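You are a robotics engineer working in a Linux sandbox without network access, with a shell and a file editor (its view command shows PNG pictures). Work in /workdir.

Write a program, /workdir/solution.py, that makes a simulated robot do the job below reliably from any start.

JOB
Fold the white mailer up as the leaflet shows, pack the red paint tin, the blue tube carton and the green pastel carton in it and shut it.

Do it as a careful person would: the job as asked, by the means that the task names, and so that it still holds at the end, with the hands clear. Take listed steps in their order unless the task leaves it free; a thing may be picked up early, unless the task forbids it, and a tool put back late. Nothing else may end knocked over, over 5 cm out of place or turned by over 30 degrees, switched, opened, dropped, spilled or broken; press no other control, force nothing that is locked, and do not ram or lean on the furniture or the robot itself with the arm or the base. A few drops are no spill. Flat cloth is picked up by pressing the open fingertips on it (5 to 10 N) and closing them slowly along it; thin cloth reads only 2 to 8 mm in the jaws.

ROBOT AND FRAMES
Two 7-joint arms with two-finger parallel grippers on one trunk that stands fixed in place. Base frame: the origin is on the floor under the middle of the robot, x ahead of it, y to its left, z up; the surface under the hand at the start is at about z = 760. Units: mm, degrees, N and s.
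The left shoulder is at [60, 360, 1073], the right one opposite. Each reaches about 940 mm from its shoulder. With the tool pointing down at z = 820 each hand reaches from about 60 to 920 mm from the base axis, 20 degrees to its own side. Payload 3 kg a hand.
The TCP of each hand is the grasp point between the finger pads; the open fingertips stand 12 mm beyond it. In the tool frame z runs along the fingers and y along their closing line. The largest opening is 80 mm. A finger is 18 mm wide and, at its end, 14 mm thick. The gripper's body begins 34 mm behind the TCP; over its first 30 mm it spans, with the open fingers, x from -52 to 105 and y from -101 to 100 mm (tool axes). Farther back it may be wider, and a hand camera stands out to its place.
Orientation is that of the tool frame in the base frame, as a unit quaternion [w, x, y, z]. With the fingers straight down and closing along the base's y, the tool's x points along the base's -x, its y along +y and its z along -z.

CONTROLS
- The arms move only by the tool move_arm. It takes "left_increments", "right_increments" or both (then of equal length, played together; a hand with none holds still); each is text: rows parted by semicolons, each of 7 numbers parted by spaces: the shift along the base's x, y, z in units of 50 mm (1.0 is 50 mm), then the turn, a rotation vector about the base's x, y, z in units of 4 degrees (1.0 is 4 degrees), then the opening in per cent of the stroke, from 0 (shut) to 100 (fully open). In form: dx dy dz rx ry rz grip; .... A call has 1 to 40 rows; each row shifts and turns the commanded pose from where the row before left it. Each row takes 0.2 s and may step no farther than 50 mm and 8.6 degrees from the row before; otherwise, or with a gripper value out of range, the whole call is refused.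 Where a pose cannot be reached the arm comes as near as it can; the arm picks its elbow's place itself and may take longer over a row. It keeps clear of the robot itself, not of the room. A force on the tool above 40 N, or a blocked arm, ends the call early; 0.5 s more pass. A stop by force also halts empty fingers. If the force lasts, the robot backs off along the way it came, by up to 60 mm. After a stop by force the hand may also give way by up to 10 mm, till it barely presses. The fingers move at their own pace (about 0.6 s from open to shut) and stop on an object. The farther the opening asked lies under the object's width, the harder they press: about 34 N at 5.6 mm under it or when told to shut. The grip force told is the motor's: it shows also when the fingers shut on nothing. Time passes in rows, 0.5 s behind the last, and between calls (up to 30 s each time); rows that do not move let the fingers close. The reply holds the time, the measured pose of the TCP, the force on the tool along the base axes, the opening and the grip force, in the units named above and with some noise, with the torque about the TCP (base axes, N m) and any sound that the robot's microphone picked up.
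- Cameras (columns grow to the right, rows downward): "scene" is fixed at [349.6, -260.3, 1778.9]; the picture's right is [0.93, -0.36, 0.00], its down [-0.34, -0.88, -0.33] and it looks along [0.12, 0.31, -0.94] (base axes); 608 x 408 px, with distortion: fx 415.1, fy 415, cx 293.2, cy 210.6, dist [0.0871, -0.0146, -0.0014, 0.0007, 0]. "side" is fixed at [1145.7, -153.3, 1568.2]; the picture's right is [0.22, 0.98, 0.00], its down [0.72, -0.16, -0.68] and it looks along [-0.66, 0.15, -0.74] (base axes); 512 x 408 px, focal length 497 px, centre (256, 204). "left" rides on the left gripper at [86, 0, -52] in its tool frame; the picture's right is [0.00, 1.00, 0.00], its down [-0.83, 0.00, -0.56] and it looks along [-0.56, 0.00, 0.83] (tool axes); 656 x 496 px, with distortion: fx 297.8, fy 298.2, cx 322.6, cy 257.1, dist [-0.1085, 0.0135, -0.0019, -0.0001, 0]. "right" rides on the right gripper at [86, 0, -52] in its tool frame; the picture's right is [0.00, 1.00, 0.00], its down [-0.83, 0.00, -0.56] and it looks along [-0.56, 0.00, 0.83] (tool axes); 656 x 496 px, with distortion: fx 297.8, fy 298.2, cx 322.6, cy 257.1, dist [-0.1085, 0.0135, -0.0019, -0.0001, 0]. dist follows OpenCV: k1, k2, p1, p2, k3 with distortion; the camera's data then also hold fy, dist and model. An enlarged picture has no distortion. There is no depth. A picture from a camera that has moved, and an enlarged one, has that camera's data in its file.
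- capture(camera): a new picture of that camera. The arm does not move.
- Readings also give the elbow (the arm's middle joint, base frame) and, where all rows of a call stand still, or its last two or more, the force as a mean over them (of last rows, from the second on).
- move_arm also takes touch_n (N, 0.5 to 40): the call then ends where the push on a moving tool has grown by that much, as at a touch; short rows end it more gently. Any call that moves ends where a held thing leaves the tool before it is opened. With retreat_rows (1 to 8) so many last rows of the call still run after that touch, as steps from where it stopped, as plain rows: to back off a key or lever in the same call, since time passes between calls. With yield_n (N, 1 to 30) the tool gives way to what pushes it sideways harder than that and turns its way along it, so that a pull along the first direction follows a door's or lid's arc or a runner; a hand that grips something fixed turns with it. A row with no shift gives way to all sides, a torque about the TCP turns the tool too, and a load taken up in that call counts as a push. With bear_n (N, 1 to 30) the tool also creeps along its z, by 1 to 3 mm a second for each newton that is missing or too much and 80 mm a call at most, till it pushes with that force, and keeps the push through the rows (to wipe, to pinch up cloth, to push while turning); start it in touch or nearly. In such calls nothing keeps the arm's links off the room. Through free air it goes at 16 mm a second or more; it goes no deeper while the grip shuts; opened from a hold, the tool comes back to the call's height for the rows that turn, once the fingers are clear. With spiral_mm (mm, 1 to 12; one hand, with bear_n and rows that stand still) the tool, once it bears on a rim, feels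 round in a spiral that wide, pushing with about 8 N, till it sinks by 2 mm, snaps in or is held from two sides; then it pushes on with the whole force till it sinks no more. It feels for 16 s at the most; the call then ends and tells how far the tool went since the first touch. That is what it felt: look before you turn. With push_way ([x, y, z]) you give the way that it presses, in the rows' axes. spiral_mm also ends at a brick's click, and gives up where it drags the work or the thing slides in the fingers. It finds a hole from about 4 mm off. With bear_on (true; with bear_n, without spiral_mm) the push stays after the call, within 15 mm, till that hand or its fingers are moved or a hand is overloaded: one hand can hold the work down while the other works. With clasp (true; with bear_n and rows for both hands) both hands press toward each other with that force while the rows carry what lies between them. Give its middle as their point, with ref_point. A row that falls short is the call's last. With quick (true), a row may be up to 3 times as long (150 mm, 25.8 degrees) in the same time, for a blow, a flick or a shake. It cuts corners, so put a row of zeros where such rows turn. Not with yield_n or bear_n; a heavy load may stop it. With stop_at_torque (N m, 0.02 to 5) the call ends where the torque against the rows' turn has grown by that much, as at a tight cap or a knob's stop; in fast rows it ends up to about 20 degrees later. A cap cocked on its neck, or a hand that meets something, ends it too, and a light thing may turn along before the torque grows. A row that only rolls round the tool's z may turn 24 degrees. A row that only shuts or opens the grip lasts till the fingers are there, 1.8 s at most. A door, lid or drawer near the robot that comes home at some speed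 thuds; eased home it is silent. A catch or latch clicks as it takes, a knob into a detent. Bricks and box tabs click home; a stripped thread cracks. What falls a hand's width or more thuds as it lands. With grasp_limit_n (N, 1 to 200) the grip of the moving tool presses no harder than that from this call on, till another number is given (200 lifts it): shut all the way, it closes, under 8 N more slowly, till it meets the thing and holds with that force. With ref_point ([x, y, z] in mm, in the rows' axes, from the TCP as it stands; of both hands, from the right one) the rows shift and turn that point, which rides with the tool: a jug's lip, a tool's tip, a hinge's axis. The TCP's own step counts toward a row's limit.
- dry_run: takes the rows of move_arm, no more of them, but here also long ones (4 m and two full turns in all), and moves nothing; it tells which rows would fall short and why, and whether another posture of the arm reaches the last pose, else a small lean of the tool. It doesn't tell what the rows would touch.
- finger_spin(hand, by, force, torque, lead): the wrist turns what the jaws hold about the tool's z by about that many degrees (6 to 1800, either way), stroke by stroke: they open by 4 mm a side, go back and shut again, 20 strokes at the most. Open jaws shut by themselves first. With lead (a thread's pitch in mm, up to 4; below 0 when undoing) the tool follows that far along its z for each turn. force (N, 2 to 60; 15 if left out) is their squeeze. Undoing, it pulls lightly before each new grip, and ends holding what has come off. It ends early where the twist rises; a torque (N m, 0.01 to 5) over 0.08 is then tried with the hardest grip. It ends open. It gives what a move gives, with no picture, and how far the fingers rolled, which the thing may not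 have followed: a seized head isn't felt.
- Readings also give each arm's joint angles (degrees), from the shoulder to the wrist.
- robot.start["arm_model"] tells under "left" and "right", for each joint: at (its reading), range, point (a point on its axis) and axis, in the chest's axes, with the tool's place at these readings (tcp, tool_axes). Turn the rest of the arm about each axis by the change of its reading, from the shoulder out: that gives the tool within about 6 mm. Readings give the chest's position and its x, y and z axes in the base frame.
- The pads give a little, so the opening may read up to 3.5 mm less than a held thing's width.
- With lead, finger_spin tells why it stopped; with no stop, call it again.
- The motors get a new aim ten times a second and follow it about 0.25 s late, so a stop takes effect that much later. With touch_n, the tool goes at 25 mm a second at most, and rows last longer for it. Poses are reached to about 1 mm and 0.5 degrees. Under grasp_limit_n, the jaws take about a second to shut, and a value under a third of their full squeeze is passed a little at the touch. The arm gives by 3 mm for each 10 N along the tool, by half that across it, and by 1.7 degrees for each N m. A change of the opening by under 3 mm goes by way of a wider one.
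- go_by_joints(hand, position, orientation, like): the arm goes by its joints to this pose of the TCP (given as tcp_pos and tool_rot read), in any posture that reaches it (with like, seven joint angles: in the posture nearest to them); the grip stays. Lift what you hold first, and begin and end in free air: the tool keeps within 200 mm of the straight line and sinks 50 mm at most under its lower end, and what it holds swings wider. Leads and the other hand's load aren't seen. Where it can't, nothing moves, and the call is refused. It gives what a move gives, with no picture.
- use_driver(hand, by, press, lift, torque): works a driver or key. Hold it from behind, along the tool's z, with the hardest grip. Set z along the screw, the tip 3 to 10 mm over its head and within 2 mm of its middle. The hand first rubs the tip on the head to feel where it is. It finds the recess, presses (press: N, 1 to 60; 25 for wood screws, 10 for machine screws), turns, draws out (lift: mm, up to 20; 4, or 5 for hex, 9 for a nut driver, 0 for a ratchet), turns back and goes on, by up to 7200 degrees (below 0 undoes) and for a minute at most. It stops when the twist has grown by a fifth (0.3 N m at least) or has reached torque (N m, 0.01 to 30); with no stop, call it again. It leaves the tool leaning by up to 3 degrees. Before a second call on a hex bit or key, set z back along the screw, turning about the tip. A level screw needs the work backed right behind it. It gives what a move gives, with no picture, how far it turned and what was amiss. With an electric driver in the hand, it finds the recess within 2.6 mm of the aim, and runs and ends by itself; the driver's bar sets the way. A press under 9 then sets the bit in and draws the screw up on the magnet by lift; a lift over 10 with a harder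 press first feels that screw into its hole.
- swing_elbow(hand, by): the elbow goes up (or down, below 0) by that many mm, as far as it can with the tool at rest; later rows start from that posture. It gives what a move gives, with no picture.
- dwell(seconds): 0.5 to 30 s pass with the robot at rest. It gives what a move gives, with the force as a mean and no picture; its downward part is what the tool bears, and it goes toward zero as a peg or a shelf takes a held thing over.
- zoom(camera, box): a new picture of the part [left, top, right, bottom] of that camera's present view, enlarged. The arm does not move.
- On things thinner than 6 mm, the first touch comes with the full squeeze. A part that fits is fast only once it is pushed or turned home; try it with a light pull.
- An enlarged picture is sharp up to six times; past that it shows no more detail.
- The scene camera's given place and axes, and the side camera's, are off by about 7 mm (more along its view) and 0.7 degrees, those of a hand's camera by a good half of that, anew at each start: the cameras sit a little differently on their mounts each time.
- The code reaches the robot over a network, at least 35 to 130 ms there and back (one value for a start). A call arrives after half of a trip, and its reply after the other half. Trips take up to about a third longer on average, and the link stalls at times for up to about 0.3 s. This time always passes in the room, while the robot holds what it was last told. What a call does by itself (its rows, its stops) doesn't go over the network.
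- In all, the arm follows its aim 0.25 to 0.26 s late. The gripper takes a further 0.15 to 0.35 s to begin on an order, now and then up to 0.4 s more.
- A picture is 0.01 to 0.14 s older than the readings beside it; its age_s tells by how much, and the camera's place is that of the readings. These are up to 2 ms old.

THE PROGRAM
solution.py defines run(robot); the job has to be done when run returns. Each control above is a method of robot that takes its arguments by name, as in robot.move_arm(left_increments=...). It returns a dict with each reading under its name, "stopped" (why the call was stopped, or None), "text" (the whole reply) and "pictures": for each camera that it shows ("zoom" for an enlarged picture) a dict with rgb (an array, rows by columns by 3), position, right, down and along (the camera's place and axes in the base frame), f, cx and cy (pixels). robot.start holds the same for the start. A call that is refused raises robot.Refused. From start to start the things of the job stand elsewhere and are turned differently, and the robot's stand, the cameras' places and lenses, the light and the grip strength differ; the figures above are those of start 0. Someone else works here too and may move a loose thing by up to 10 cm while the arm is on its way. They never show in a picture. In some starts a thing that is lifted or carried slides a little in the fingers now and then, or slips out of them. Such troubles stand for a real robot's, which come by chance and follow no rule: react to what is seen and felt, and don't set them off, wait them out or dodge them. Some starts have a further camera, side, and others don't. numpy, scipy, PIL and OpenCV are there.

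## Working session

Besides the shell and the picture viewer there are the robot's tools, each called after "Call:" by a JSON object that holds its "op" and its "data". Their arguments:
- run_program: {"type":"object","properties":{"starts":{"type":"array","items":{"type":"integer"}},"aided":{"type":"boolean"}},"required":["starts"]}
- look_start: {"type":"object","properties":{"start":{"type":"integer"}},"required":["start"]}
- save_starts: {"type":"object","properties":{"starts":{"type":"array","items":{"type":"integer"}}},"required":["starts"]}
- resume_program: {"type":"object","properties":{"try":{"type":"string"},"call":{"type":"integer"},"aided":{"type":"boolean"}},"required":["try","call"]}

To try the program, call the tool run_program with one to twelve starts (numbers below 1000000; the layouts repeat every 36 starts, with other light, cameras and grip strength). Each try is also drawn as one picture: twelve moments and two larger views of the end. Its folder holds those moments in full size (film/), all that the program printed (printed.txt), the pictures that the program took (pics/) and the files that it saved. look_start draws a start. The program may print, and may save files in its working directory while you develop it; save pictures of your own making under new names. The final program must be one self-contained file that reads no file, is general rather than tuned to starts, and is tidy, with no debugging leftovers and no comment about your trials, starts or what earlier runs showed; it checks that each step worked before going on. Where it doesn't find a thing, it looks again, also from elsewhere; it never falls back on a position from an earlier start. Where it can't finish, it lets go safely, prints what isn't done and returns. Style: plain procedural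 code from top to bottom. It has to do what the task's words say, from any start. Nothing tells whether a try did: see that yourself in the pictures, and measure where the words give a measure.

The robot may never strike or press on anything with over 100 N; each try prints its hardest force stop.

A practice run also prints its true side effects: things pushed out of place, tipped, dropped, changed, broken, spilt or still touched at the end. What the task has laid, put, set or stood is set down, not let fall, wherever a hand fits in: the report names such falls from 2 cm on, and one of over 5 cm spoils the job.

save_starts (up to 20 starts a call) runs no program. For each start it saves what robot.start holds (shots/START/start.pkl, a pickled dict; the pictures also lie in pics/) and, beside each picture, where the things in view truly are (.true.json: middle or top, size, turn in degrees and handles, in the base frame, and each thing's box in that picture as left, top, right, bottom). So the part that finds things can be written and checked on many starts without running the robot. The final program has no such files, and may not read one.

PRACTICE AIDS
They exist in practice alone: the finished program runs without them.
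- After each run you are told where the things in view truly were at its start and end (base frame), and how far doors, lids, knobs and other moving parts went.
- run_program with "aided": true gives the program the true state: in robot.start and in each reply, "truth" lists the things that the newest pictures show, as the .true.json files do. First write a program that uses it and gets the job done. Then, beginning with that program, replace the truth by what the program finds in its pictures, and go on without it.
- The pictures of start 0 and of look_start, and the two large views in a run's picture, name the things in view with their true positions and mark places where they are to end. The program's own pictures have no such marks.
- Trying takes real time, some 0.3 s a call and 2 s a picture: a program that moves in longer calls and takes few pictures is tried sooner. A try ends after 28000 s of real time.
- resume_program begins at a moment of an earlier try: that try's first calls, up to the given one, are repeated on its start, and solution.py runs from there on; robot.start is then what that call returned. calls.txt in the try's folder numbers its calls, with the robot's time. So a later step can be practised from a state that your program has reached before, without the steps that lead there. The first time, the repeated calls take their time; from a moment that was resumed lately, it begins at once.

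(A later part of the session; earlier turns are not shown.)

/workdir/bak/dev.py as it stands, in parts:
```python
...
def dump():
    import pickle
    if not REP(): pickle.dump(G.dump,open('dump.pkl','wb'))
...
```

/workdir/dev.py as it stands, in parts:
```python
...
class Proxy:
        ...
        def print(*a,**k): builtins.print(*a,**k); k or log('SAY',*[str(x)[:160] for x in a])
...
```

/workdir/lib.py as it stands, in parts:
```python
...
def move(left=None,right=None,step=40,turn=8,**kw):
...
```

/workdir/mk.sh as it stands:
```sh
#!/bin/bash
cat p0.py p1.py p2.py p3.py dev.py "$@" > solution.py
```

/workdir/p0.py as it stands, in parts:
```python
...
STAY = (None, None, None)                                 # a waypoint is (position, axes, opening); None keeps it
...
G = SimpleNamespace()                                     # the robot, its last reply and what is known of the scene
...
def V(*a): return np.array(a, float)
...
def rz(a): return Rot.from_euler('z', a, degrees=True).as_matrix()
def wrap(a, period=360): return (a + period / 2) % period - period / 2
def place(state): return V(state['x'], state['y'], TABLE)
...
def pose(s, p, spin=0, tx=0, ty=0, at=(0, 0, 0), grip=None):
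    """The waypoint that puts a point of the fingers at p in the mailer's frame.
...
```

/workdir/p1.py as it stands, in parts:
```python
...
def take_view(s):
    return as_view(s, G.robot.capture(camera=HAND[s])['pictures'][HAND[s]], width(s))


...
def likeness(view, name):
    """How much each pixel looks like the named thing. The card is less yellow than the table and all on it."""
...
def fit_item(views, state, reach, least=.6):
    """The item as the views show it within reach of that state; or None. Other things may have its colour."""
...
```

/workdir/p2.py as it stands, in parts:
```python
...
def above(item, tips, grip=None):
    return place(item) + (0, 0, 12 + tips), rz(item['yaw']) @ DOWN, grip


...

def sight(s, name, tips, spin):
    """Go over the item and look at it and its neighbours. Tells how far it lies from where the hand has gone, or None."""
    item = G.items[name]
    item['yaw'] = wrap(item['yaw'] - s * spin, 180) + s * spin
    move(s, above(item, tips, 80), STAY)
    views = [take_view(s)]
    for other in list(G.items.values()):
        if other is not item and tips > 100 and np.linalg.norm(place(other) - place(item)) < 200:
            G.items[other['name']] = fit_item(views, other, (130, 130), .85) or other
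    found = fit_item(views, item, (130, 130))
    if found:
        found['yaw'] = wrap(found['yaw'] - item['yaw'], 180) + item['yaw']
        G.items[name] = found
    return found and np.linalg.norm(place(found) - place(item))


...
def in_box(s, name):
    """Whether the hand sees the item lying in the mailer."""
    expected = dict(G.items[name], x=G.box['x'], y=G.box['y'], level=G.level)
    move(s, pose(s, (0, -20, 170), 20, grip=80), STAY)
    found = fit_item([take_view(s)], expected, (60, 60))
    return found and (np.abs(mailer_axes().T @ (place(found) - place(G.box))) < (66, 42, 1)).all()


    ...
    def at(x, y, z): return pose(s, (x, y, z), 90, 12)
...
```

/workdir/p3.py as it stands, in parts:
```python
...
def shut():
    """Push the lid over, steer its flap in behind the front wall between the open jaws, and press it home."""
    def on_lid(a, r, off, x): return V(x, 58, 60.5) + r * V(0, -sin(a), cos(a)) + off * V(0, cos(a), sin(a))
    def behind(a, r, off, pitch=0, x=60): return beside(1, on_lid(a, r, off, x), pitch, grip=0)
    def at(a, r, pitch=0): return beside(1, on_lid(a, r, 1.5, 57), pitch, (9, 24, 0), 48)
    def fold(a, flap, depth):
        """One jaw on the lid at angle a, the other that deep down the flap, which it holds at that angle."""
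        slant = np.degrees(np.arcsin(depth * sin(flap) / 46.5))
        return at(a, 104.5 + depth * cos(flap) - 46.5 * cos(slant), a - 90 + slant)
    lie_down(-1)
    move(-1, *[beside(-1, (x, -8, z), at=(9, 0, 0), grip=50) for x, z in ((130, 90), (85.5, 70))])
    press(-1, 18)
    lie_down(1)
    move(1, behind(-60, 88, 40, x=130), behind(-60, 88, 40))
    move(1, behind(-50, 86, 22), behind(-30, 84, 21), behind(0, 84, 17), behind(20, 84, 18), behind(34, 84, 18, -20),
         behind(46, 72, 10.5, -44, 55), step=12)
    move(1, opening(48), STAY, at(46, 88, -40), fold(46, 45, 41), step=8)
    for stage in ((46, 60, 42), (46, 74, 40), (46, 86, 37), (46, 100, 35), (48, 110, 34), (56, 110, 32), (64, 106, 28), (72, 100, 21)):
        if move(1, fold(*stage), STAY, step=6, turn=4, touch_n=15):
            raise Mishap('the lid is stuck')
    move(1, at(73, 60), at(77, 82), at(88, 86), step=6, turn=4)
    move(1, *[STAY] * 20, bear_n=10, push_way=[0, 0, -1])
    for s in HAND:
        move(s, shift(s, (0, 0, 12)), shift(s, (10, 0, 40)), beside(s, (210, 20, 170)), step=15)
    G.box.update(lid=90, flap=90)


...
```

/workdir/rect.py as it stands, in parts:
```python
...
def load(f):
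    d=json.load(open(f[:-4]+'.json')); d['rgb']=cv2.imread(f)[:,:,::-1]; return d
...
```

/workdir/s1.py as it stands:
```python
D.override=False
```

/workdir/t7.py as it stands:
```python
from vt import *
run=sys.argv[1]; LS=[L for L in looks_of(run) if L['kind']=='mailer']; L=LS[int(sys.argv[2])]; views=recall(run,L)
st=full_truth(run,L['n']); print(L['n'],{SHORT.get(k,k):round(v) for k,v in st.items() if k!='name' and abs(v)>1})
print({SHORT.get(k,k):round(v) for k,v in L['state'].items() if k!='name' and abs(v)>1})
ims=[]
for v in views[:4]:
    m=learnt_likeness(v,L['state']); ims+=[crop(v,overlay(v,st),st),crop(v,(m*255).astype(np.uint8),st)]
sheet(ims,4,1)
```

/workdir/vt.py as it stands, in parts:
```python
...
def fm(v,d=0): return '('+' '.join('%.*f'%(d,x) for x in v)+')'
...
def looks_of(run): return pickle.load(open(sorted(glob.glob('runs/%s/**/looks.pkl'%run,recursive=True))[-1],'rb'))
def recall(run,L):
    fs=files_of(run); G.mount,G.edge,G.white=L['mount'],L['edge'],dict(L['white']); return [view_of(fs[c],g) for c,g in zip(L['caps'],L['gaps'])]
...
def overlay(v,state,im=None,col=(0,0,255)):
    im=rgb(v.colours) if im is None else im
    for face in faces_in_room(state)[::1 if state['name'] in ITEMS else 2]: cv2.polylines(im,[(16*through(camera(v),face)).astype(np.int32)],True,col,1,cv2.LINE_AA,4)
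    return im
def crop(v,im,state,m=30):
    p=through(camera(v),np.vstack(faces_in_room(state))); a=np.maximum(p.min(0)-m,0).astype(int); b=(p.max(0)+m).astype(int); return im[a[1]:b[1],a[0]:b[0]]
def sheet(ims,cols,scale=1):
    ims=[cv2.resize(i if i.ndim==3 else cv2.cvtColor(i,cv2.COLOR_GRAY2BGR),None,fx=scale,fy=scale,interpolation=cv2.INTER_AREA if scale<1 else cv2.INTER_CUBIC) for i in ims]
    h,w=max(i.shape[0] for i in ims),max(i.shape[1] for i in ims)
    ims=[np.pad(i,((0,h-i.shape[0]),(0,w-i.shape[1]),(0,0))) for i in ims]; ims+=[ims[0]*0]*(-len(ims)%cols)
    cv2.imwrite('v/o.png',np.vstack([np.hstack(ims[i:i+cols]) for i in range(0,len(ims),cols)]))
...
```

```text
truly, parts that move: white mailer right inner wall turns from 90 (shut) to 0 (open) degrees: -0 at the start, -0 to 110.2 on the way, 91.3 at the end; white mailer right wall top turns from 90 (shut) to 0 (open) degrees: -0 at the start, -0.1 to 99 on the way, 88 at the end; white mailer right outer wall turns from 90 (shut) to 0 (open) degrees: -0 at the start, -0.1 to 90.5 on the way, 89.5 at the end; white mailer right back ear turns from 90 (shut) to 0 (open) degrees: -0 at the start, -37.1 to 162.1 on the way, 89.5 at the end; white mailer right lid wing turns from 90 (shut) to 0 (open) degrees: 0 at the start, 0 to 164.5 on the way, 96.6 at the end; white mailer right front ear turns from 90 (shut) to 0 (open) degrees: 0 at the start, -10.5 to 159.1 on the way, 89.5 at the end; white mailer left inner wall turns from 90 (shut) to 0 (open) degrees: -0 at the start, -0 to 109.9 on the way, 91.4 at the end; white mailer left wall top turns from 90 (shut) to 0 (open) degrees: -0 at the start, -0.6 to 98.9 on the way, 87.9 at the end
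Moving the blue tube carton aside: what the hand held slipped out
Packing the green pastel carton: what the hand held slipped out
The mailer is folded, packed and shut.
```

```bash
cd /workdir; ./lq 039 | sed 's/ fw=[0-9/]*//; s/ bw=[0-9/]*//' | cut -c1-420; grep -h SAY runs/039*/log.txt | grep -v folded | cut -c1-70 | tr '\n' '|'; echo; tail -22 runs/039_start11/log.txt | cut -c1-150
```

```text
start11: llw=94/95 rlw=94/95 lid=-54/-55 tf=59/58 #473 pack! I484 gre q0.00 none I495 gre q0.52 none I506 gre q0.57 none I517 gre q0.57 none I528 gre q0.54 none I539 gre q0.54 none I550 gre q0.55 none I561 gre q0.52 none I572 gre q0.55 none I583 gre q0.55 none
start14: llw=97/96 rlw=95/96 L363 q0.69 e(3.2 -1.8 -0.9) lid=-54/-56 tf=56/59 lid=123/91
start17: llw=101/98 rlw=100/97 lid=-56/-55 tf=60/59 lid=122/91
start18: L303 q0.70 e(3.8 -0.5 -0.1) llw=96/95 rlw=99/96 lid=-55/-55 tf=58/59 L447 q0.74 e(3.4 -1.7 -0.1) L473 q0.74 e(3.4 -2.1 -0.1) lid=71/68 tf=118/104 lid=121/91
start19: llw=101/96 rlw=99/97 lid=-54/-54 tf=58/59 lid=128/91
start20: llw=97/94 rlw=96/97 lid=-54/-56 tf=58/59 lid=126/91
start21: llw=98/95 rlw=100/97 lid=-59/-54 tf=63/59 lid=124/91
start23: llw=101/97 rlw=99/97 lid=-54/-55 tf=56/59 lid=127/91
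start24: I24 blu q0.98 (-4.5 25.5 0.2) llw=96/94 rlw=96/96 lid=-54/-54 tf=58/59 lid=126/91
start4: I24 red q0.69 (-4.0 -2.0 -0.2) #41 park! lid=10/2 llw=104/98 rlw=100/98 lid=-54/-56 tf=57/59 #458 pack! I469 gre q0.00 none lid=127/91 llw=104/97
start9: L158 q0.58 e(6.1 -0.6 0.1) L188 q0.63 e(5.3 -0.2 -0.1) llw=100/97 rlw=95/95 L351 q0.67 e(3.1 -0.6 -1.0) lid=-54/-54 tf=56/58 #364 pack! I374 red q0.21 none lid=125/91
SAY inject neighbours blu gre|SAY room -4.0|SAY push blu|SAY Packing the green pastel carton: what the hand held slipped out|SAY Stopped: the green pastel carton cannot be picked up. Not done: pa|SAY inject neighbours blu gre|SAY room -4.0|SAY push blu|SAY inject neighbours blu gre|SAY room -4.000000000000032|SAY push blu|SAY inject neighbours blu gre|SAY room -3.999999999999986|SAY push blu|SAY Moving the blue tube carton aside: what the hand held slipped out|SAY inject neighbours blu gre|SAY room -3.999999999999993|SAY push blu|SAY Packing the green pastel carton: what the hand held slipped out|SAY Packing the red paint tin: what the hand held slipped out|
L361 t722 q0.76 e(1.7 0.3 0.1) rlw=94/95
L383 t770 q0.75 e(1.1 0.3 -0.5) lid=-54/-55 tf=59/58
SAY inject neighbours blu gre
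#398 pack_all STOP stopped in row 5 (right hand): the force on the tool changed by as much as was asked; the  
SAY room -4.0
#412 pack STOP stopped in row 5 (left hand): the force on the tool changed by as much as was asked; the c 
L427 t838 q0.72 e(1.6 0.3 -0.5) 
SAY push blu
L461 t888 q0.71 e(1.6 0.8 -0.5) 
#473 pack STOP stopped in row 17 (right hand): the held thing left the tool; the commanded pose is now th 
SAY Packing the green pastel carton: what the hand held slipped out
I484 gre q0.00 none
I495 gre q0.52 none
I506 gre q0.57 none
I517 gre q0.57 none
I528 gre q0.54 none
I539 gre q0.54 none
I550 gre q0.55 none
I561 gre q0.52 none
I572 gre q0.55 none
I583 gre q0.55 none
SAY Stopped: the green pastel carton cannot be picked up. Not done: pack it, shut it.
```

View /workdir/runs/039_start4/film.png

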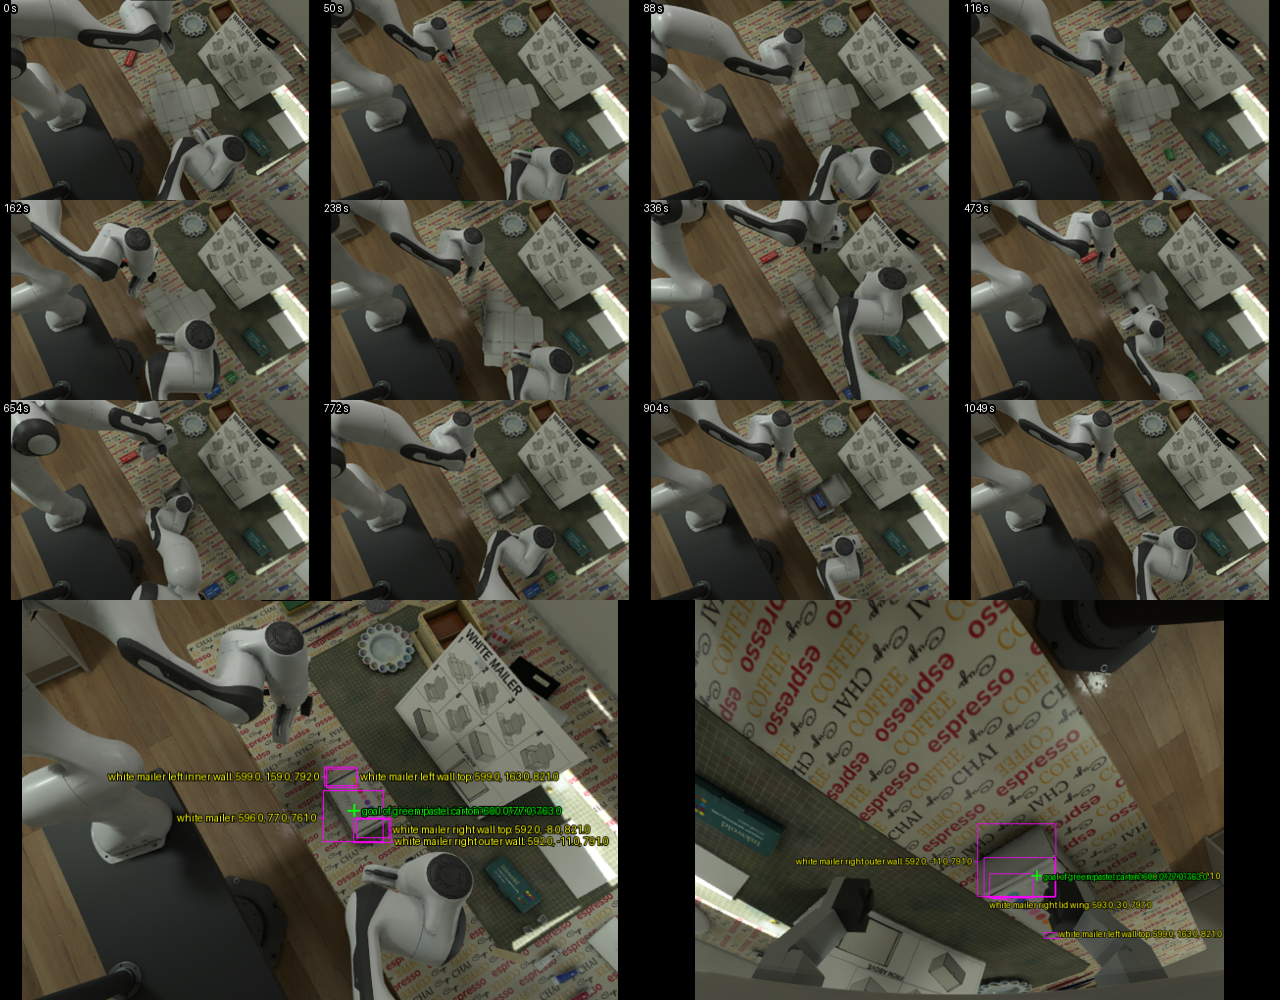

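```bash
cd /workdir; python3 dv.py 039_start4 457 540 gpc | tr '|' '\n' | grep -v ": - " | awk '{k=$2 $3 $4; if(k!=p)print; p=k}' | head -12; python3 dv.py 039_start11 472 496 gpc | tr '|' '\n' | grep -v ": - " | awk '{k=$2 $3 $4; if(k!=p)print; p=k}'; cat > t14.py <<'F'
from vt import *
ims=[]
for a in sys.argv[1:]:
    run,n=a.split(':'); L=[L for L in looks_of(run) if L['n']==int(n) and L['kind']=='item'][-1]; v=recall(run,L)[0]; t=L['truth'] or L['state']; m=likeness(v,t['name'])
    for im in (overlay(v,t,col=(0,0,255)),(m*255).astype(np.uint8)):
        c=crop(v,im,t,45); k=300/max(c.shape[:2]); ims.append(cv2.resize(c,None,fx=k,fy=k))
sheet(ims,4,1)
F
python3 t14.py 039_start11:495 039_start11:506 039_start4:24 039_start24:24
```

```text
457pick: (416 -94 32)92/0 
 458pack: (330 -59 8)133/0 
 485pick: (328 -60 9)133/0 
 486pick: (328 -60 31)133/0 
 487pack: (1 6 68)180/12 
 488pack: (0 7 53)180/12 
 489pack: (0 9 46)180/0 
 504home: (1 9 46)180/0 
 513shut: (0 9 46)180/0 
 517shut: (1 9 46)180/0 
 
472pick: (421 -48 33)89/0 
 473pack: (248 -17 8)172/0 
 
```

View /workdir/v/o.png

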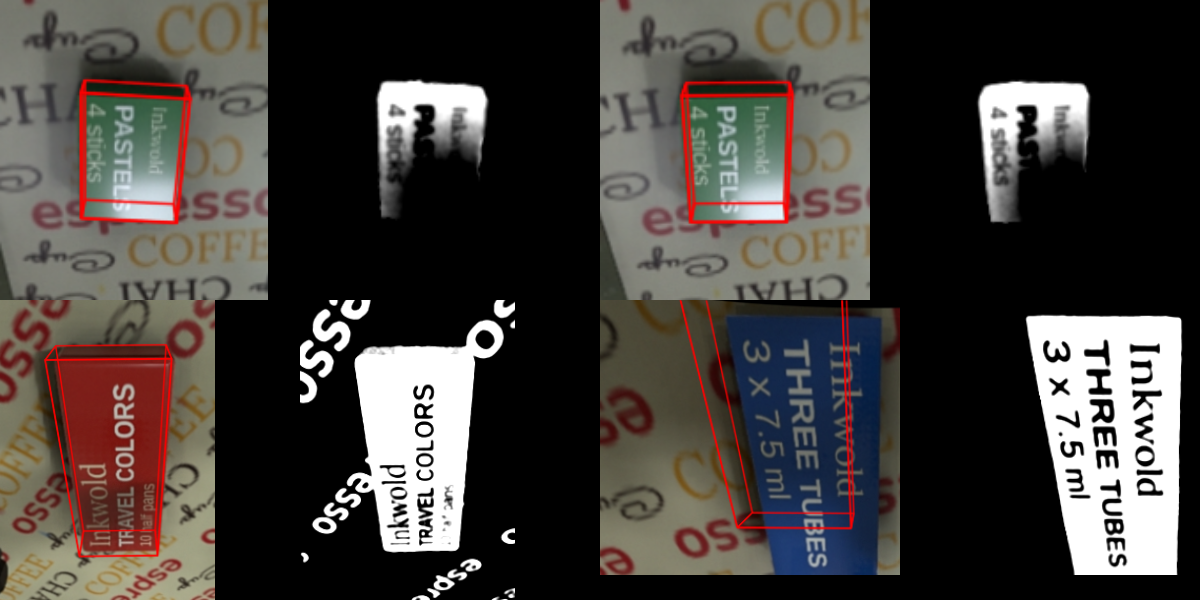

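```bash
cd /workdir; grep "STOP" runs/039_start14/log.txt runs/039_start18/log.txt | cut -c10-170; python3 - <<'F'
import pickle
for s in (14,):
  for d in pickle.load(open('/workdir/runs/039_start%d/dump.pkl'%s,'rb')):
    if d['stopped'] and 'limit' in d['stopped']: print(d['n'],d['tag'],d['stopped'][:200],d['kw'])
F
python3 dv.py 039_start18 475 497 lid,tf,llw,rlw,fw,wm p | cut -c1-140
```

```text
start14/log.txt:#377 pack_all STOP stopped in row 5 (right hand): the force on the tool changed by as much as was asked; the  
start14/log.txt:#391 pack STOP stopped in row 5 (left hand): the force on the tool changed by as much as was asked; the c 
start14/log.txt:#484 shut STOP stopped in row 7 (right hand): the held thing left the tool; the commanded pose is now the 
start18/log.txt:#42 park STOP stopped in row 5 (right hand): the force on the tool changed by as much as was asked; the  
start18/log.txt:#384 pack_all STOP stopped in row 5 (right hand): the force on the tool changed by as much as was asked; the  
start18/log.txt:#398 pack STOP stopped in row 5 (left hand): the force on the tool changed by as much as was asked; the c 
start18/log.txt:#494 shut STOP stopped in row 3 (right hand): the held thing left the tool; the commanded pose is now the 
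271 meet_edge stopped in row 4 (right hand): the force on the tool passed its limit at 40 N (the readings are from after the stop); the commanded pose is now the measured one {'touch_n': 2}
475home: - - 94 96 - (-2 -4 1)0/0 r(250 -61 188) F(-1 0 0) w80.2
476lie_down: - - 94 96 - (-2 -4 1)0/0 l(210 20 170) F(0 -1 0) w79.8
477shut: -55 - 94 - 90 (-2 -4 1)0/0 l(84 -9 77) F(0 0 0) w49.2
478press: -55 - 94 - 90 (-2 -4 1)0/0 l(84 -9 71) F(0 0 1) w49.2
479press: -55 - 94 - 90 (-2 -4 1)0/0 l(83 -8 70) F(0 -4 19) w49.9
480lie_down: -55 - 94 96 90 (-2 -4 1)0/0 r(210 20 170) F(0 0 0) w80.2
481shut: -55 59 94 96 90 (-2 -4 1)0/0 r(59 153 69) F(-1 0 0) w0.0
482shut: 44 59 94 96 - (-2 -4 1)0/0 r(57 14 119) F(2 1 2) w0.0
483shut: 41 58 94 96 90 (-2 -4 1)0/0 r(56 -34 140) F(-1 1 0) w48.2
484shut: 42 71 94 96 - (-2 -4 1)0/0 r(56 -35 134) F(0 -1 2) w48.5
485shut: 41 86 94 96 - (-2 -4 1)0/0 r(56 -31 128) F(-1 0 0) w48.2
486shut: 40 99 94 96 - (-2 -4 1)0/0 r(56 -23 122) F(0 -2 2) w48.8
487shut: 39 112 94 96 - (-2 -4 1)0/0 r(56 -14 116) F(0 -2 3) w48.9
488shut: 41 120 94 96 - (-2 -4 1)0/0 r(56 -10 110) F(1 -3 2) w48.9
489shut: 47 122 94 96 - (-1 -3 1)0/0 r(57 -14 101) F(0 -2 3) w48.7
490shut: - - 94 96 - (-1 -4 1)-1/0 r(57 -19 93) F(0 2 2) w50.4
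491shut: - - 94 96 - (-1 -6 1)-2/0 r(56 -22 88) F(-1 0 5) w50.4
492shut: - - 97 96 - (1 -16 1)-7/0 r(56 -45 86) F(-1 8 26) w52.4
493shut: - - 107 96 - (1 -16 1)-8/0 r(56 -49 84) F(-1 4 10) w51.5
494shut: - - 103 96 - (1 -16 1)-8/0 r(59 -52 96) F(0 0 0) w47.7 STOPn row 3 (right hand): the held thing left the tool; the commanded 
495shut: 70 103 102 96 90 (1 -16 1)-8/0 r(209 20 170) F(0 -1 0) w47.7
496shut: - - 95 96 - (1 -16 2)-8/0 l(212 19 165) F(0 0 0) w50.0
497home: - - 95 96 - (1 -16 2)-8/0 r(250 -61 188) F(-1 -1 0) w47.7
```

```bash
cd /workdir; python3 - <<'F'
import sys,glob,pickle,numpy as np
from scipy.spatial.transform import Rotation as Rot
o=[]
for p in sorted(glob.glob('runs/03[679]*/dump.pkl')):
    D=pickle.load(open(p,'rb')); T={}
    for i,d in enumerate(D):
        for t in d.get('truth',[]): T[t['name'].replace('white mailer ','')]=t
        if d['tag']=='press' and D[i+1]['tag']=='lie_down':
            h='left'; q=d[h+'_tool_rot']; R=Rot.from_quat([*q[1:],q[0]]).as_matrix()
            m=T['white mailer']; Rt=Rot.from_euler('z',m['yaw'],degrees=True).as_matrix(); ct=np.array([*m['centre'][:2],760])
            c=d[h+'_tcp_pos']+12*R[:,2]-9*R[:,0]
            F=max(np.linalg.norm(e['right_wrist_force']) for e in D[i+8:i+15] if e['tag']=='shut')
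            o.append('%s %.1f/%.1f F%.0f'%(p.split('/')[1].replace('start',''),-(d['R'].T@(c-d['c']))[0],-(Rt.T@(c-ct))[0],F))
print(' | '.join(o))
F
python3 dv.py 039_start14 268 274 row,low,wm p | cut -c1-140; python3 t7.py 039_start9 6
```

```text
036_12 85.5/86.1 F21 | 036_12 85.3/86.0 F10 | 036_16 83.7/84.5 F8 | 036_3 84.1/83.6 F5 | 036_31 86.6/86.4 F8 | 036_35 84.5/85.1 F7 | 037_13 84.2/84.0 F7 | 037_15 85.7/86.3 F5 | 037_22 84.6/83.1 F6 | 037_28 85.4/85.5 F6 | 037_33 84.9/87.4 F7 | 037_4 86.1/86.0 F8 | 037_5 84.1/84.9 F12 | 037_7 84.0/82.8 F9 | 037_8 85.6/84.0 F7 | 039_14 85.0/84.6 F5 | 039_17 84.2/82.4 F10 | 039_18 84.8/82.9 F27 | 039_18 84.9/83.7 F12 | 039_19 83.4/85.2 F6 | 039_20 85.1/86.7 F5 | 039_21 84.7/83.6 F6 | 039_23 83.4/84.1 F5 | 039_24 85.2/86.4 F5 | 039_4 84.0/84.2 F10 | 039_9 84.6/84.5 F8
268press: - 90 (-1 1 2)0/0 l(49 -54 38) F(0 0 6) w2.7
269press: - 90 (-1 1 1)0/0 l(49 -54 38) F(1 -2 13) w2.7
270lift_side_edge: 1 90 (-1 1 2)0/0 r(231 1 8) F(0 0 0) w29.9
271meet_edge: 1 90 (-1 1 2)0/0 r(232 1 1) F(0 0 -1) w29.9 STOP
272meet_edge: 1 90 (-1 1 2)0/0 r(224 2 0) F(2 1 0) w29.9
273meet_edge: 1 90 (-2 1 2)0/0 r(224 2 0) F(3 2 0) w29.7
274lift_side_edge: 6 90 (-2 0 2)0/0 r(215 2 15) F(4 2 0) w29.8
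188 {'fw': 78, 'bw': 68, 'lid': 2, 'tf': 1, 'rfe': 91, 'rbe': 90, 'lbe': -12, 'x': 594, 'y': 84, 'yaw': -90}
{'fw': 89, 'bw': 66, 'rfe': 90, 'rbe': 90, 'x': 594, 'y': 82, 'yaw': -90}
```

```bash
cd /workdir; mkdir -p bak/039; cp p?.py bak/039/; python3 - <<'F'
def sub(f,old,new):
    s=open(f).read(); assert s.count(old)==1,(f,old); open(f,'w').write(s.replace(old,new))
sub('p2.py','''def sight(s, name, tips, spin):''','''def glance(s, waypoint, item, reach):
    """Find the item from the waypoint or, as a glare may hide it there, from places near it. Also gives the view."""
    p, R, grip = waypoint
    for aside in ((0, 0, 0), (0, -55 * s, -40), (-55, 0, -40)):
        move(s, (p + R @ aside, R, grip), STAY)
        view = take_view(s)
        found = fit_item([view], item, (reach, reach))
        if found:
            break
    return found, view


def sight(s, name, tips, spin):''')
sub('p2.py','''    move(s, above(item, tips, 80), STAY)
    views = [take_view(s)]
    for other in list(G.items.values()):
        if other is not item and tips > 100 and np.linalg.norm(place(other) - place(item)) < 200:
            G.items[other['name']] = fit_item(views, other, (130, 130), .85) or other
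    found = fit_item(views, item, (130, 130))
''','''    found, view = glance(s, above(item, tips, 80), item, 130)
    for other in list(G.items.values()):
        if other is not item and tips > 100 and np.linalg.norm(place(other) - place(item)) < 200:
            G.items[other['name']] = fit_item([view], other, (130, 130), .85) or other
''')
sub('p2.py','''    move(s, pose(s, (0, -20, 170), 20, grip=80), STAY)
    found = fit_item([take_view(s)], expected, (60, 60))
''','''    found, _ = glance(s, pose(s, (0, -20, 170), 20, grip=80), expected, 60)
''')
sub('p3.py','((130, 90), (85.5, 70))','((130, 90), (87, 70))')
F
cat > t15.py <<'F'
# item fits: error vs quality in close-ups
from vt import *
import vt
_a=agreement; Q=[]
def agreement(*a): q=_a(*a); Q.append(q); return q
vt.agreement=agreement; R=[]
for p in sorted(glob.glob('runs/%s*'%sys.argv[1])):
    run=p[5:]
    for L in looks_of(run):
        if L['kind']=='item' and len(L['caps'])==1 and L['res'] and L['truth'] and L['args'][1]<.8:
            vs=recall(run,L); r,t=L['res'],L['truth']; q=_a(vs,[likeness(vs[0],t['name'])],r,.5)
            R.append((q,run[9:],L['n'],t['name'][:3],L['state']['level'],vs[0].at[2]-760,fm([*(rz(-t['yaw'])@V(r['x']-t['x'],r['y']-t['y'],0))[:2],wrap(r['yaw']-t['yaw'],180)],1)))
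print(len(R))
for r in sorted(R)[:14]: print('%.2f %s #%d %s lv%d h%.0f %s'%r)
F
python3 t15.py 039
```

```text
197
0.69 4 #24 red lv0 h123 (4.4 -1.0 -0.2)
0.75 23 #371 red lv0 h215 (1.0 -1.0 0.7)
0.78 24 #41 gre lv0 h215 (0.4 2.1 0.6)
0.79 23 #373 red lv0 h126 (0.5 -1.5 0.6)
0.81 20 #22 red lv0 h214 (3.1 -0.8 -0.5)
0.82 20 #24 red lv0 h124 (1.8 0.0 -0.5)
0.84 24 #22 blu lv0 h213 (1.0 2.3 0.2)
0.84 9 #29 red lv0 h214 (0.6 1.3 0.2)
0.84 4 #74 gre lv0 h124 (0.5 1.7 0.1)
0.84 20 #404 red lv0 h214 (-1.0 -0.5 0.0)
0.85 19 #44 blu lv0 h214 (1.9 1.2 -0.6)
0.86 9 #357 red lv0 h216 (1.5 -1.0 0.0)
0.86 24 #55 red lv0 h124 (-1.9 -1.1 0.5)
0.86 24 #370 red lv0 h213 (-0.5 0.0 0.0)
```

```bash
cd /workdir; cat chk.py | head -20; ./mk.sh s1.py; time timeout 560 python3 chk.py 370 513 66 -82 > v/chk.txt 2>&1; tail -4 v/chk.txt | cut -c1-250; grep -c STOP v/chk.txt
```

```text
exec(open('rr.py').read())
a=[float(x) for x in sys.argv[1:]]
_achieve=achieve
def achieve(what,*r,**k):
    D.k=D.__dict__.get('k',0)+1; log('==',D.k,what); snap('A%d_%d'%(a[0],D.k)); _achieve(what,*r,**k)
R=start(edge=a[0],c=a[1:3],yaw=a[3],items=((560,300,30),(560,-330,0),(560,-520,0))); run(R); keep()
STATE fw=83 bw=91 lid=51 tf=65 lfe=91 lbe=90 llw=99 low=90 lwt=90 liw=90 rfe=90 rbe=91 rlw=99 row=90 rwt=90 riw=90
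#409 shut r:padP>lid:12 
STATE fw=83 bw=91 lid=51 tf=65 lfe=91 lbe=90 llw=99 low=90 lwt=90 liw=90 rfe=90 rbe=91 rlw=99 row=90 rwt=90 riw=90
Stopped: could not shut the lid. Not done: shut it.
0
real	3m5.053s
user	3m4.880s
sys	0m0.117s
```

```bash
cd /workdir; cat p0.py p1.py p2.py p3.py > solution.py; python3 -m pyflakes solution.py 2>&1 | head; python3 -c "import ast;ast.parse(open('solution.py').read())"; wc solution.py; grep -n "truth\|open(" solution.py; mkdir -p bak/040; cp p?.py solution.py bak/040; df -h /workdir | tail -1
```

```text
python3.13: No module named pyflakes
 1095  7898 54332 solution.py
/dev/vda        252G  2.6G   79G   4% /
```

Call:
{"op": "run_program", "data": {"starts": [205,245,282,320,358,406,398,443,494,531,540,577]}}

```text
start 205: the program ran to its end; ended at 970 s after 508 calls; force stops 0; side effects: none; picture: runs/040_start205/film.png
truly, at the start (base frame, mm): white mailer middle [485.0, 31.0, 762.0], turned -126.0 degrees; red paint tin middle [464.0, 255.0, 769.0], turned 115.0 degrees; white mailer inside top [488.0, 29.0, 764.0], turned -126.0 degrees; blue tube carton middle [452.0, -254.0, 768.0], turned -120.0 degrees; green pastel carton middle [541.0, -373.0, 768.0], turned 7.0 degrees; white mailer right lid wing middle [561.0, -146.0, 763.0], turned to -0.0 degrees (shut 90.0, open 0.0); white mailer left inner wall middle [593.0, 179.0, 763.0], turned to -0.0 degrees (shut 90.0, open 0.0); white mailer right back ear middle [488.0, -105.0, 762.0], turned to -0.0 degrees (shut 90.0, open 0.0); white mailer left wall top middle [574.0, 153.0, 763.0], turned to -0.0 degrees (shut 90.0, open 0.0); white mailer left outer wall middle [555.0, 126.0, 763.0], turned to -0.0 degrees (shut 90.0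, open 0.0); white mailer left front ear middle [483.0, 167.0, 762.0], turned to -0.0 degrees (shut 90.0, open 0.0); white mailer left back ear middle [616.0, 71.0, 763.0], turned to 0.0 degrees (shut 90.0, open 0.0); white mailer tuck flap middle [682.0, -112.0, 764.0], turned to -0.0 degrees (shut 90.0, open 0.0); white mailer right inner wall middle [377.0, -117.0, 762.0], turned to 0.0 degrees (shut 90.0, open 0.0); white mailer lid middle [619.0, -66.0, 763.0], turned to -0.0 degrees (shut 90.0, open 0.0); white mailer right wall top middle [396.0, -91.0, 762.0], turned to 0.0 degrees (shut 90.0, open 0.0)
truly, at the end (base frame, mm): white mailer middle [589.0, 78.0, 761.0], turned -97.0 degrees; red paint tin middle [604.0, 78.0, 772.0], turned 82.0 degrees; white mailer inside top [593.0, 77.0, 763.0], turned -97.0 degrees; blue tube carton middle [602.0, 76.0, 789.0], turned -97.0 degrees; green pastel carton middle [603.0, 76.0, 806.0], turned 82.0 degrees; white mailer right wall top middle [578.0, -7.0, 821.0], turned to 88.6 degrees (shut 90.0, open 0.0); white mailer left wall top middle [599.0, 162.0, 821.0], turned to 90.0 degrees (shut 90.0, open 0.0); white mailer right outer wall middle [578.0, -10.0, 791.0], turned to 89.5 degrees (shut 90.0, open 0.0); white mailer right front ear middle [548.0, -3.0, 790.0], turned to 89.5 degrees (shut 90.0, open 0.0); white mailer left front ear middle [569.0, 166.0, 790.0], turned to 89.5 degrees (shut 90.0, open 0.0); white mailer right inner wall middle [579.0, -3.0, 792.0], turned to 90.7 degrees (shut 90.0, open 0.0); white mailer right lid wing middle [580.0, 3.0, 797.0], turned to 95.7 degrees (shut 90.0, open 0.0); white mailer right back ear middle [608.0, -10.0, 789.0], turned to 89.5 degrees (shut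 90.0, open 0.0); white mailer left outer wall middle [600.0, 166.0, 791.0], turned to 89.5 degrees (shut 90.0, open 0.0); white mailer left inner wall middle [599.0, 159.0, 792.0], turned to 89.3 degrees (shut 90.0, open 0.0); white mailer left lid wing middle [599.0, 152.0, 797.0], turned to 96.4 degrees (shut 90.0, open 0.0)
truly, parts that move: white mailer right lid wing turns from 90 (shut) to 0 (open) degrees: -0 at the start, -0.7 to 162.9 on the way, 95.7 at the end; white mailer left inner wall turns from 90 (shut) to 0 (open) degrees: -0 at the start, -0 to 104.4 on the way, 89.3 at the end; white mailer right back ear turns from 90 (shut) to 0 (open) degrees: -0 at the start, -27.8 to 163.8 on the way, 89.5 at the end; white mailer left wall top turns from 90 (shut) to 0 (open) degrees: -0 at the start, -0.6 to 98.8 on the way, 90 at the end; white mailer left outer wall turns from 90 (shut) to 0 (open) degrees: -0 at the start, -2.8 to 90.4 on the way, 89.5 at the end; white mailer left front ear turns from 90 (shut) to 0 (open) degrees: -0 at the start, -10 to 157.7 on the way, 89.5 at the end; white mailer left back ear turns from 90 (shut) to 0 (open) degrees: 0 at the start, -27.8 to 157.2 on the way, 89.5 at the end; white mailer tuck flap turns from 90 (shut) to 0 (open) degrees: -0 at the start, -0 to 123.8 on the way, 88.4 at the end
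The mailer is folded, packed and shut.

start 245: the program ran to its end; ended at 926 s after 476 calls; force stops 0; side effects: none; picture: runs/040_start245/film.png
truly, at the start (base frame, mm): white mailer middle [495.0, -130.0, 762.0], turned -73.0 degrees; red paint tin middle [499.0, 245.0, 769.0], turned 74.0 degrees; white mailer inside top [499.0, -129.0, 764.0], turned -73.0 degrees; blue tube carton middle [417.0, -440.0, 768.0], turned -48.0 degrees; green pastel carton middle [594.0, -438.0, 768.0], turned -108.0 degrees; white mailer left inner wall middle [442.0, 45.0, 762.0], turned to -0.0 degrees (shut 90.0, open 0.0); white mailer left wall top middle [452.0, 14.0, 762.0], turned to -0.0 degrees (shut 90.0, open 0.0); white mailer left outer wall middle [461.0, -17.0, 762.0], turned to -0.0 degrees (shut 90.0, open 0.0); white mailer left back ear middle [542.0, -2.0, 763.0], turned to 0.0 degrees (shut 90.0, open 0.0); white mailer left lid wing middle [625.0, 13.0, 763.0], turned to 0.0 degrees (shut 90.0, open 0.0); white mailer left front ear middle [385.0, -50.0, 762.0], turned to 0.0 degrees (shut 90.0, open 0.0); white mailer back wall middle [575.0, -106.0, 763.0], turned to 0.0 degrees (shut 90.0, open 0.0); white mailer lid middle [654.0, -82.0, 763.0], turned to -0.0 degrees (shut 90.0, open 0.0); white mailer front wall middle [416.0, -154.0, 762.0], turned to 0.0 degrees (shut 90.0, open 0.0); white mailer right front ear middle [448.0, -258.0, 762.0], turned to -0.0 degrees (shut 90.0, open 0.0); white mailer right inner wall middle [549.0, -305.0, 763.0], turned to -0.0 degrees (shut 90.0, open 0.0)
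truly, at the end (base frame, mm): white mailer middle [584.0, 81.0, 761.0], turned -90.0 degrees; red paint tin middle [595.0, 82.0, 772.0], turned 89.0 degrees; white mailer inside top [588.0, 81.0, 763.0], turned -90.0 degrees; blue tube carton middle [597.0, 77.0, 789.0], turned -90.0 degrees; green pastel carton middle [596.0, 82.0, 806.0], turned -90.0 degrees; white mailer left wall top middle [584.0, 166.0, 821.0], turned to 88.3 degrees (shut 90.0, open 0.0); white mailer right wall top middle [584.0, -4.0, 821.0], turned to 88.8 degrees (shut 90.0, open 0.0); white mailer left front ear middle [554.0, 166.0, 790.0], turned to 89.5 degrees (shut 90.0, open 0.0); white mailer right front ear middle [553.0, -4.0, 790.0], turned to 89.5 degrees (shut 90.0, open 0.0); white mailer left outer wall middle [584.0, 169.0, 791.0], turned to 89.5 degrees (shut 90.0, open 0.0); white mailer right outer wall middle [584.0, -8.0, 791.0], turned to 89.5 degrees (shut 90.0, open 0.0); white mailer left inner wall middle [584.0, 162.0, 792.0], turned to 91.0 degrees (shut 90.0, open 0.0); white mailer right inner wall middle [584.0, -1.0, 792.0], turned to 90.5 degrees (shut 90.0, open 0.0); white mailer left lid wing middle [585.0, 155.0, 797.0], turned to 96.3 degrees (shut 90.0, open 0.0); white mailer right lid wing middle [585.0, 6.0, 797.0], turned to 96.5 degrees (shut 90.0, open 0.0); white mailer right back ear middle [614.0, -4.0, 789.0], turned to 89.5 degrees (shut 90.0, open 0.0)
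truly, parts that move: white mailer left inner wall turns from 90 (shut) to 0 (open) degrees: -0 at the start, -0 to 104.5 on the way, 91 at the end; white mailer left wall top turns from 90 (shut) to 0 (open) degrees: -0 at the start, -0.6 to 98.9 on the way, 88.3 at the end; white mailer left outer wall turns from 90 (shut) to 0 (open) degrees: -0 at the start, -1 to 90.5 on the way, 89.5 at the end; white mailer left back ear turns from 90 (shut) to 0 (open) degrees: 0 at the start, -39.9 to 163.2 on the way, 89.6 at the end; white mailer left lid wing turns from 90 (shut) to 0 (open) degrees: 0 at the start, 0 to 162.1 on the way, 96.3 at the end; white mailer left front ear turns from 90 (shut) to 0 (open) degrees: 0 at the start, -7.5 to 155.1 on the way, 89.5 at the end; white mailer back wall turns from 90 (shut) to 0 (open) degrees: 0 at the start, 0 to 150.9 on the way, 91.3 at the end; white mailer lid turns from 90 (shut) to 0 (open) degrees: -0 at the start, -76.8 to 91.2 on the way, 91.2 at the end
Moving the red paint tin aside: what the hand held slipped out
The mailer is folded, packed and shut.

start 282: the program ran to its end; ended at 1030 s after 550 calls; force stops 0; side effects: none; picture: runs/040_start282/film.png
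truly, at the start (base frame, mm): white mailer middle [601.0, 30.0, 762.0], turned -75.0 degrees; red paint tin middle [627.0, 329.0, 769.0], turned 164.0 degrees; white mailer inside top [605.0, 31.0, 764.0], turned -75.0 degrees; blue tube carton middle [720.0, -174.0, 770.0], turned 52.0 degrees; green pastel carton middle [556.0, -348.0, 768.0], turned -126.0 degrees; white mailer left inner wall middle [553.0, 207.0, 762.0], turned to -0.0 degrees (shut 90.0, open 0.0); white mailer right inner wall middle [650.0, -147.0, 762.0], turned to -0.0 degrees (shut 90.0, open 0.0); white mailer left wall top middle [561.0, 176.0, 762.0], turned to -0.0 degrees (shut 90.0, open 0.0); white mailer left back ear middle [652.0, 157.0, 763.0], turned to 0.0 degrees (shut 90.0, open 0.0); white mailer right front ear middle [551.0, -96.0, 762.0], turned to -0.0 degrees (shut 90.0, open 0.0); white mailer right wall top middle [641.0, -115.0, 762.0], turned to -0.0 degrees (shut 90.0, open 0.0); white mailer left outer wall middle [570.0, 144.0, 762.0], turned to -0.0 degrees (shut 90.0, open 0.0); white mailer left lid wing middle [735.0, 169.0, 763.0], turned to 0.0 degrees (shut 90.0, open 0.0); white mailer right outer wall middle [632.0, -84.0, 763.0], turned to -0.2 degrees (shut 90.0, open 0.0); white mailer left front ear middle [493.0, 113.0, 762.0], turned to 0.0 degrees (shut 90.0, open 0.0); white mailer back wall middle [682.0, 52.0, 763.0], turned to 0.0 degrees (shut 90.0, open 0.0)
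truly, at the end (base frame, mm): white mailer middle [596.0, 81.0, 761.0], turned -91.0 degrees; red paint tin middle [607.0, 83.0, 772.0], turned 89.0 degrees; white mailer inside top [600.0, 80.0, 763.0], turned -91.0 degrees; blue tube carton middle [608.0, 82.0, 789.0], turned 88.0 degrees; green pastel carton middle [609.0, 80.0, 806.0], turned -91.0 degrees; white mailer left wall top middle [597.0, 166.0, 821.0], turned to 88.5 degrees (shut 90.0, open 0.0); white mailer right wall top middle [595.0, -5.0, 821.0], turned to 87.9 degrees (shut 90.0, open 0.0); white mailer left front ear middle [566.0, 166.0, 790.0], turned to 89.5 degrees (shut 90.0, open 0.0); white mailer right front ear middle [564.0, -4.0, 790.0], turned to 89.5 degrees (shut 90.0, open 0.0); white mailer left outer wall middle [597.0, 169.0, 791.0], turned to 89.5 degrees (shut 90.0, open 0.0); white mailer right outer wall middle [595.0, -8.0, 791.0], turned to 89.5 degrees (shut 90.0, open 0.0); white mailer left inner wall middle [597.0, 162.0, 792.0], turned to 90.8 degrees (shut 90.0, open 0.0); white mailer right inner wall middle [595.0, -1.0, 792.0], turned to 91.4 degrees (shut 90.0, open 0.0); white mailer left lid wing middle [598.0, 155.0, 797.0], turned to 95.5 degrees (shut 90.0, open 0.0); white mailer right lid wing middle [596.0, 6.0, 797.0], turned to 96.4 degrees (shut 90.0, open 0.0); white mailer right back ear middle [625.0, -5.0, 789.0], turned to 89.5 degrees (shut 90.0, open 0.0)
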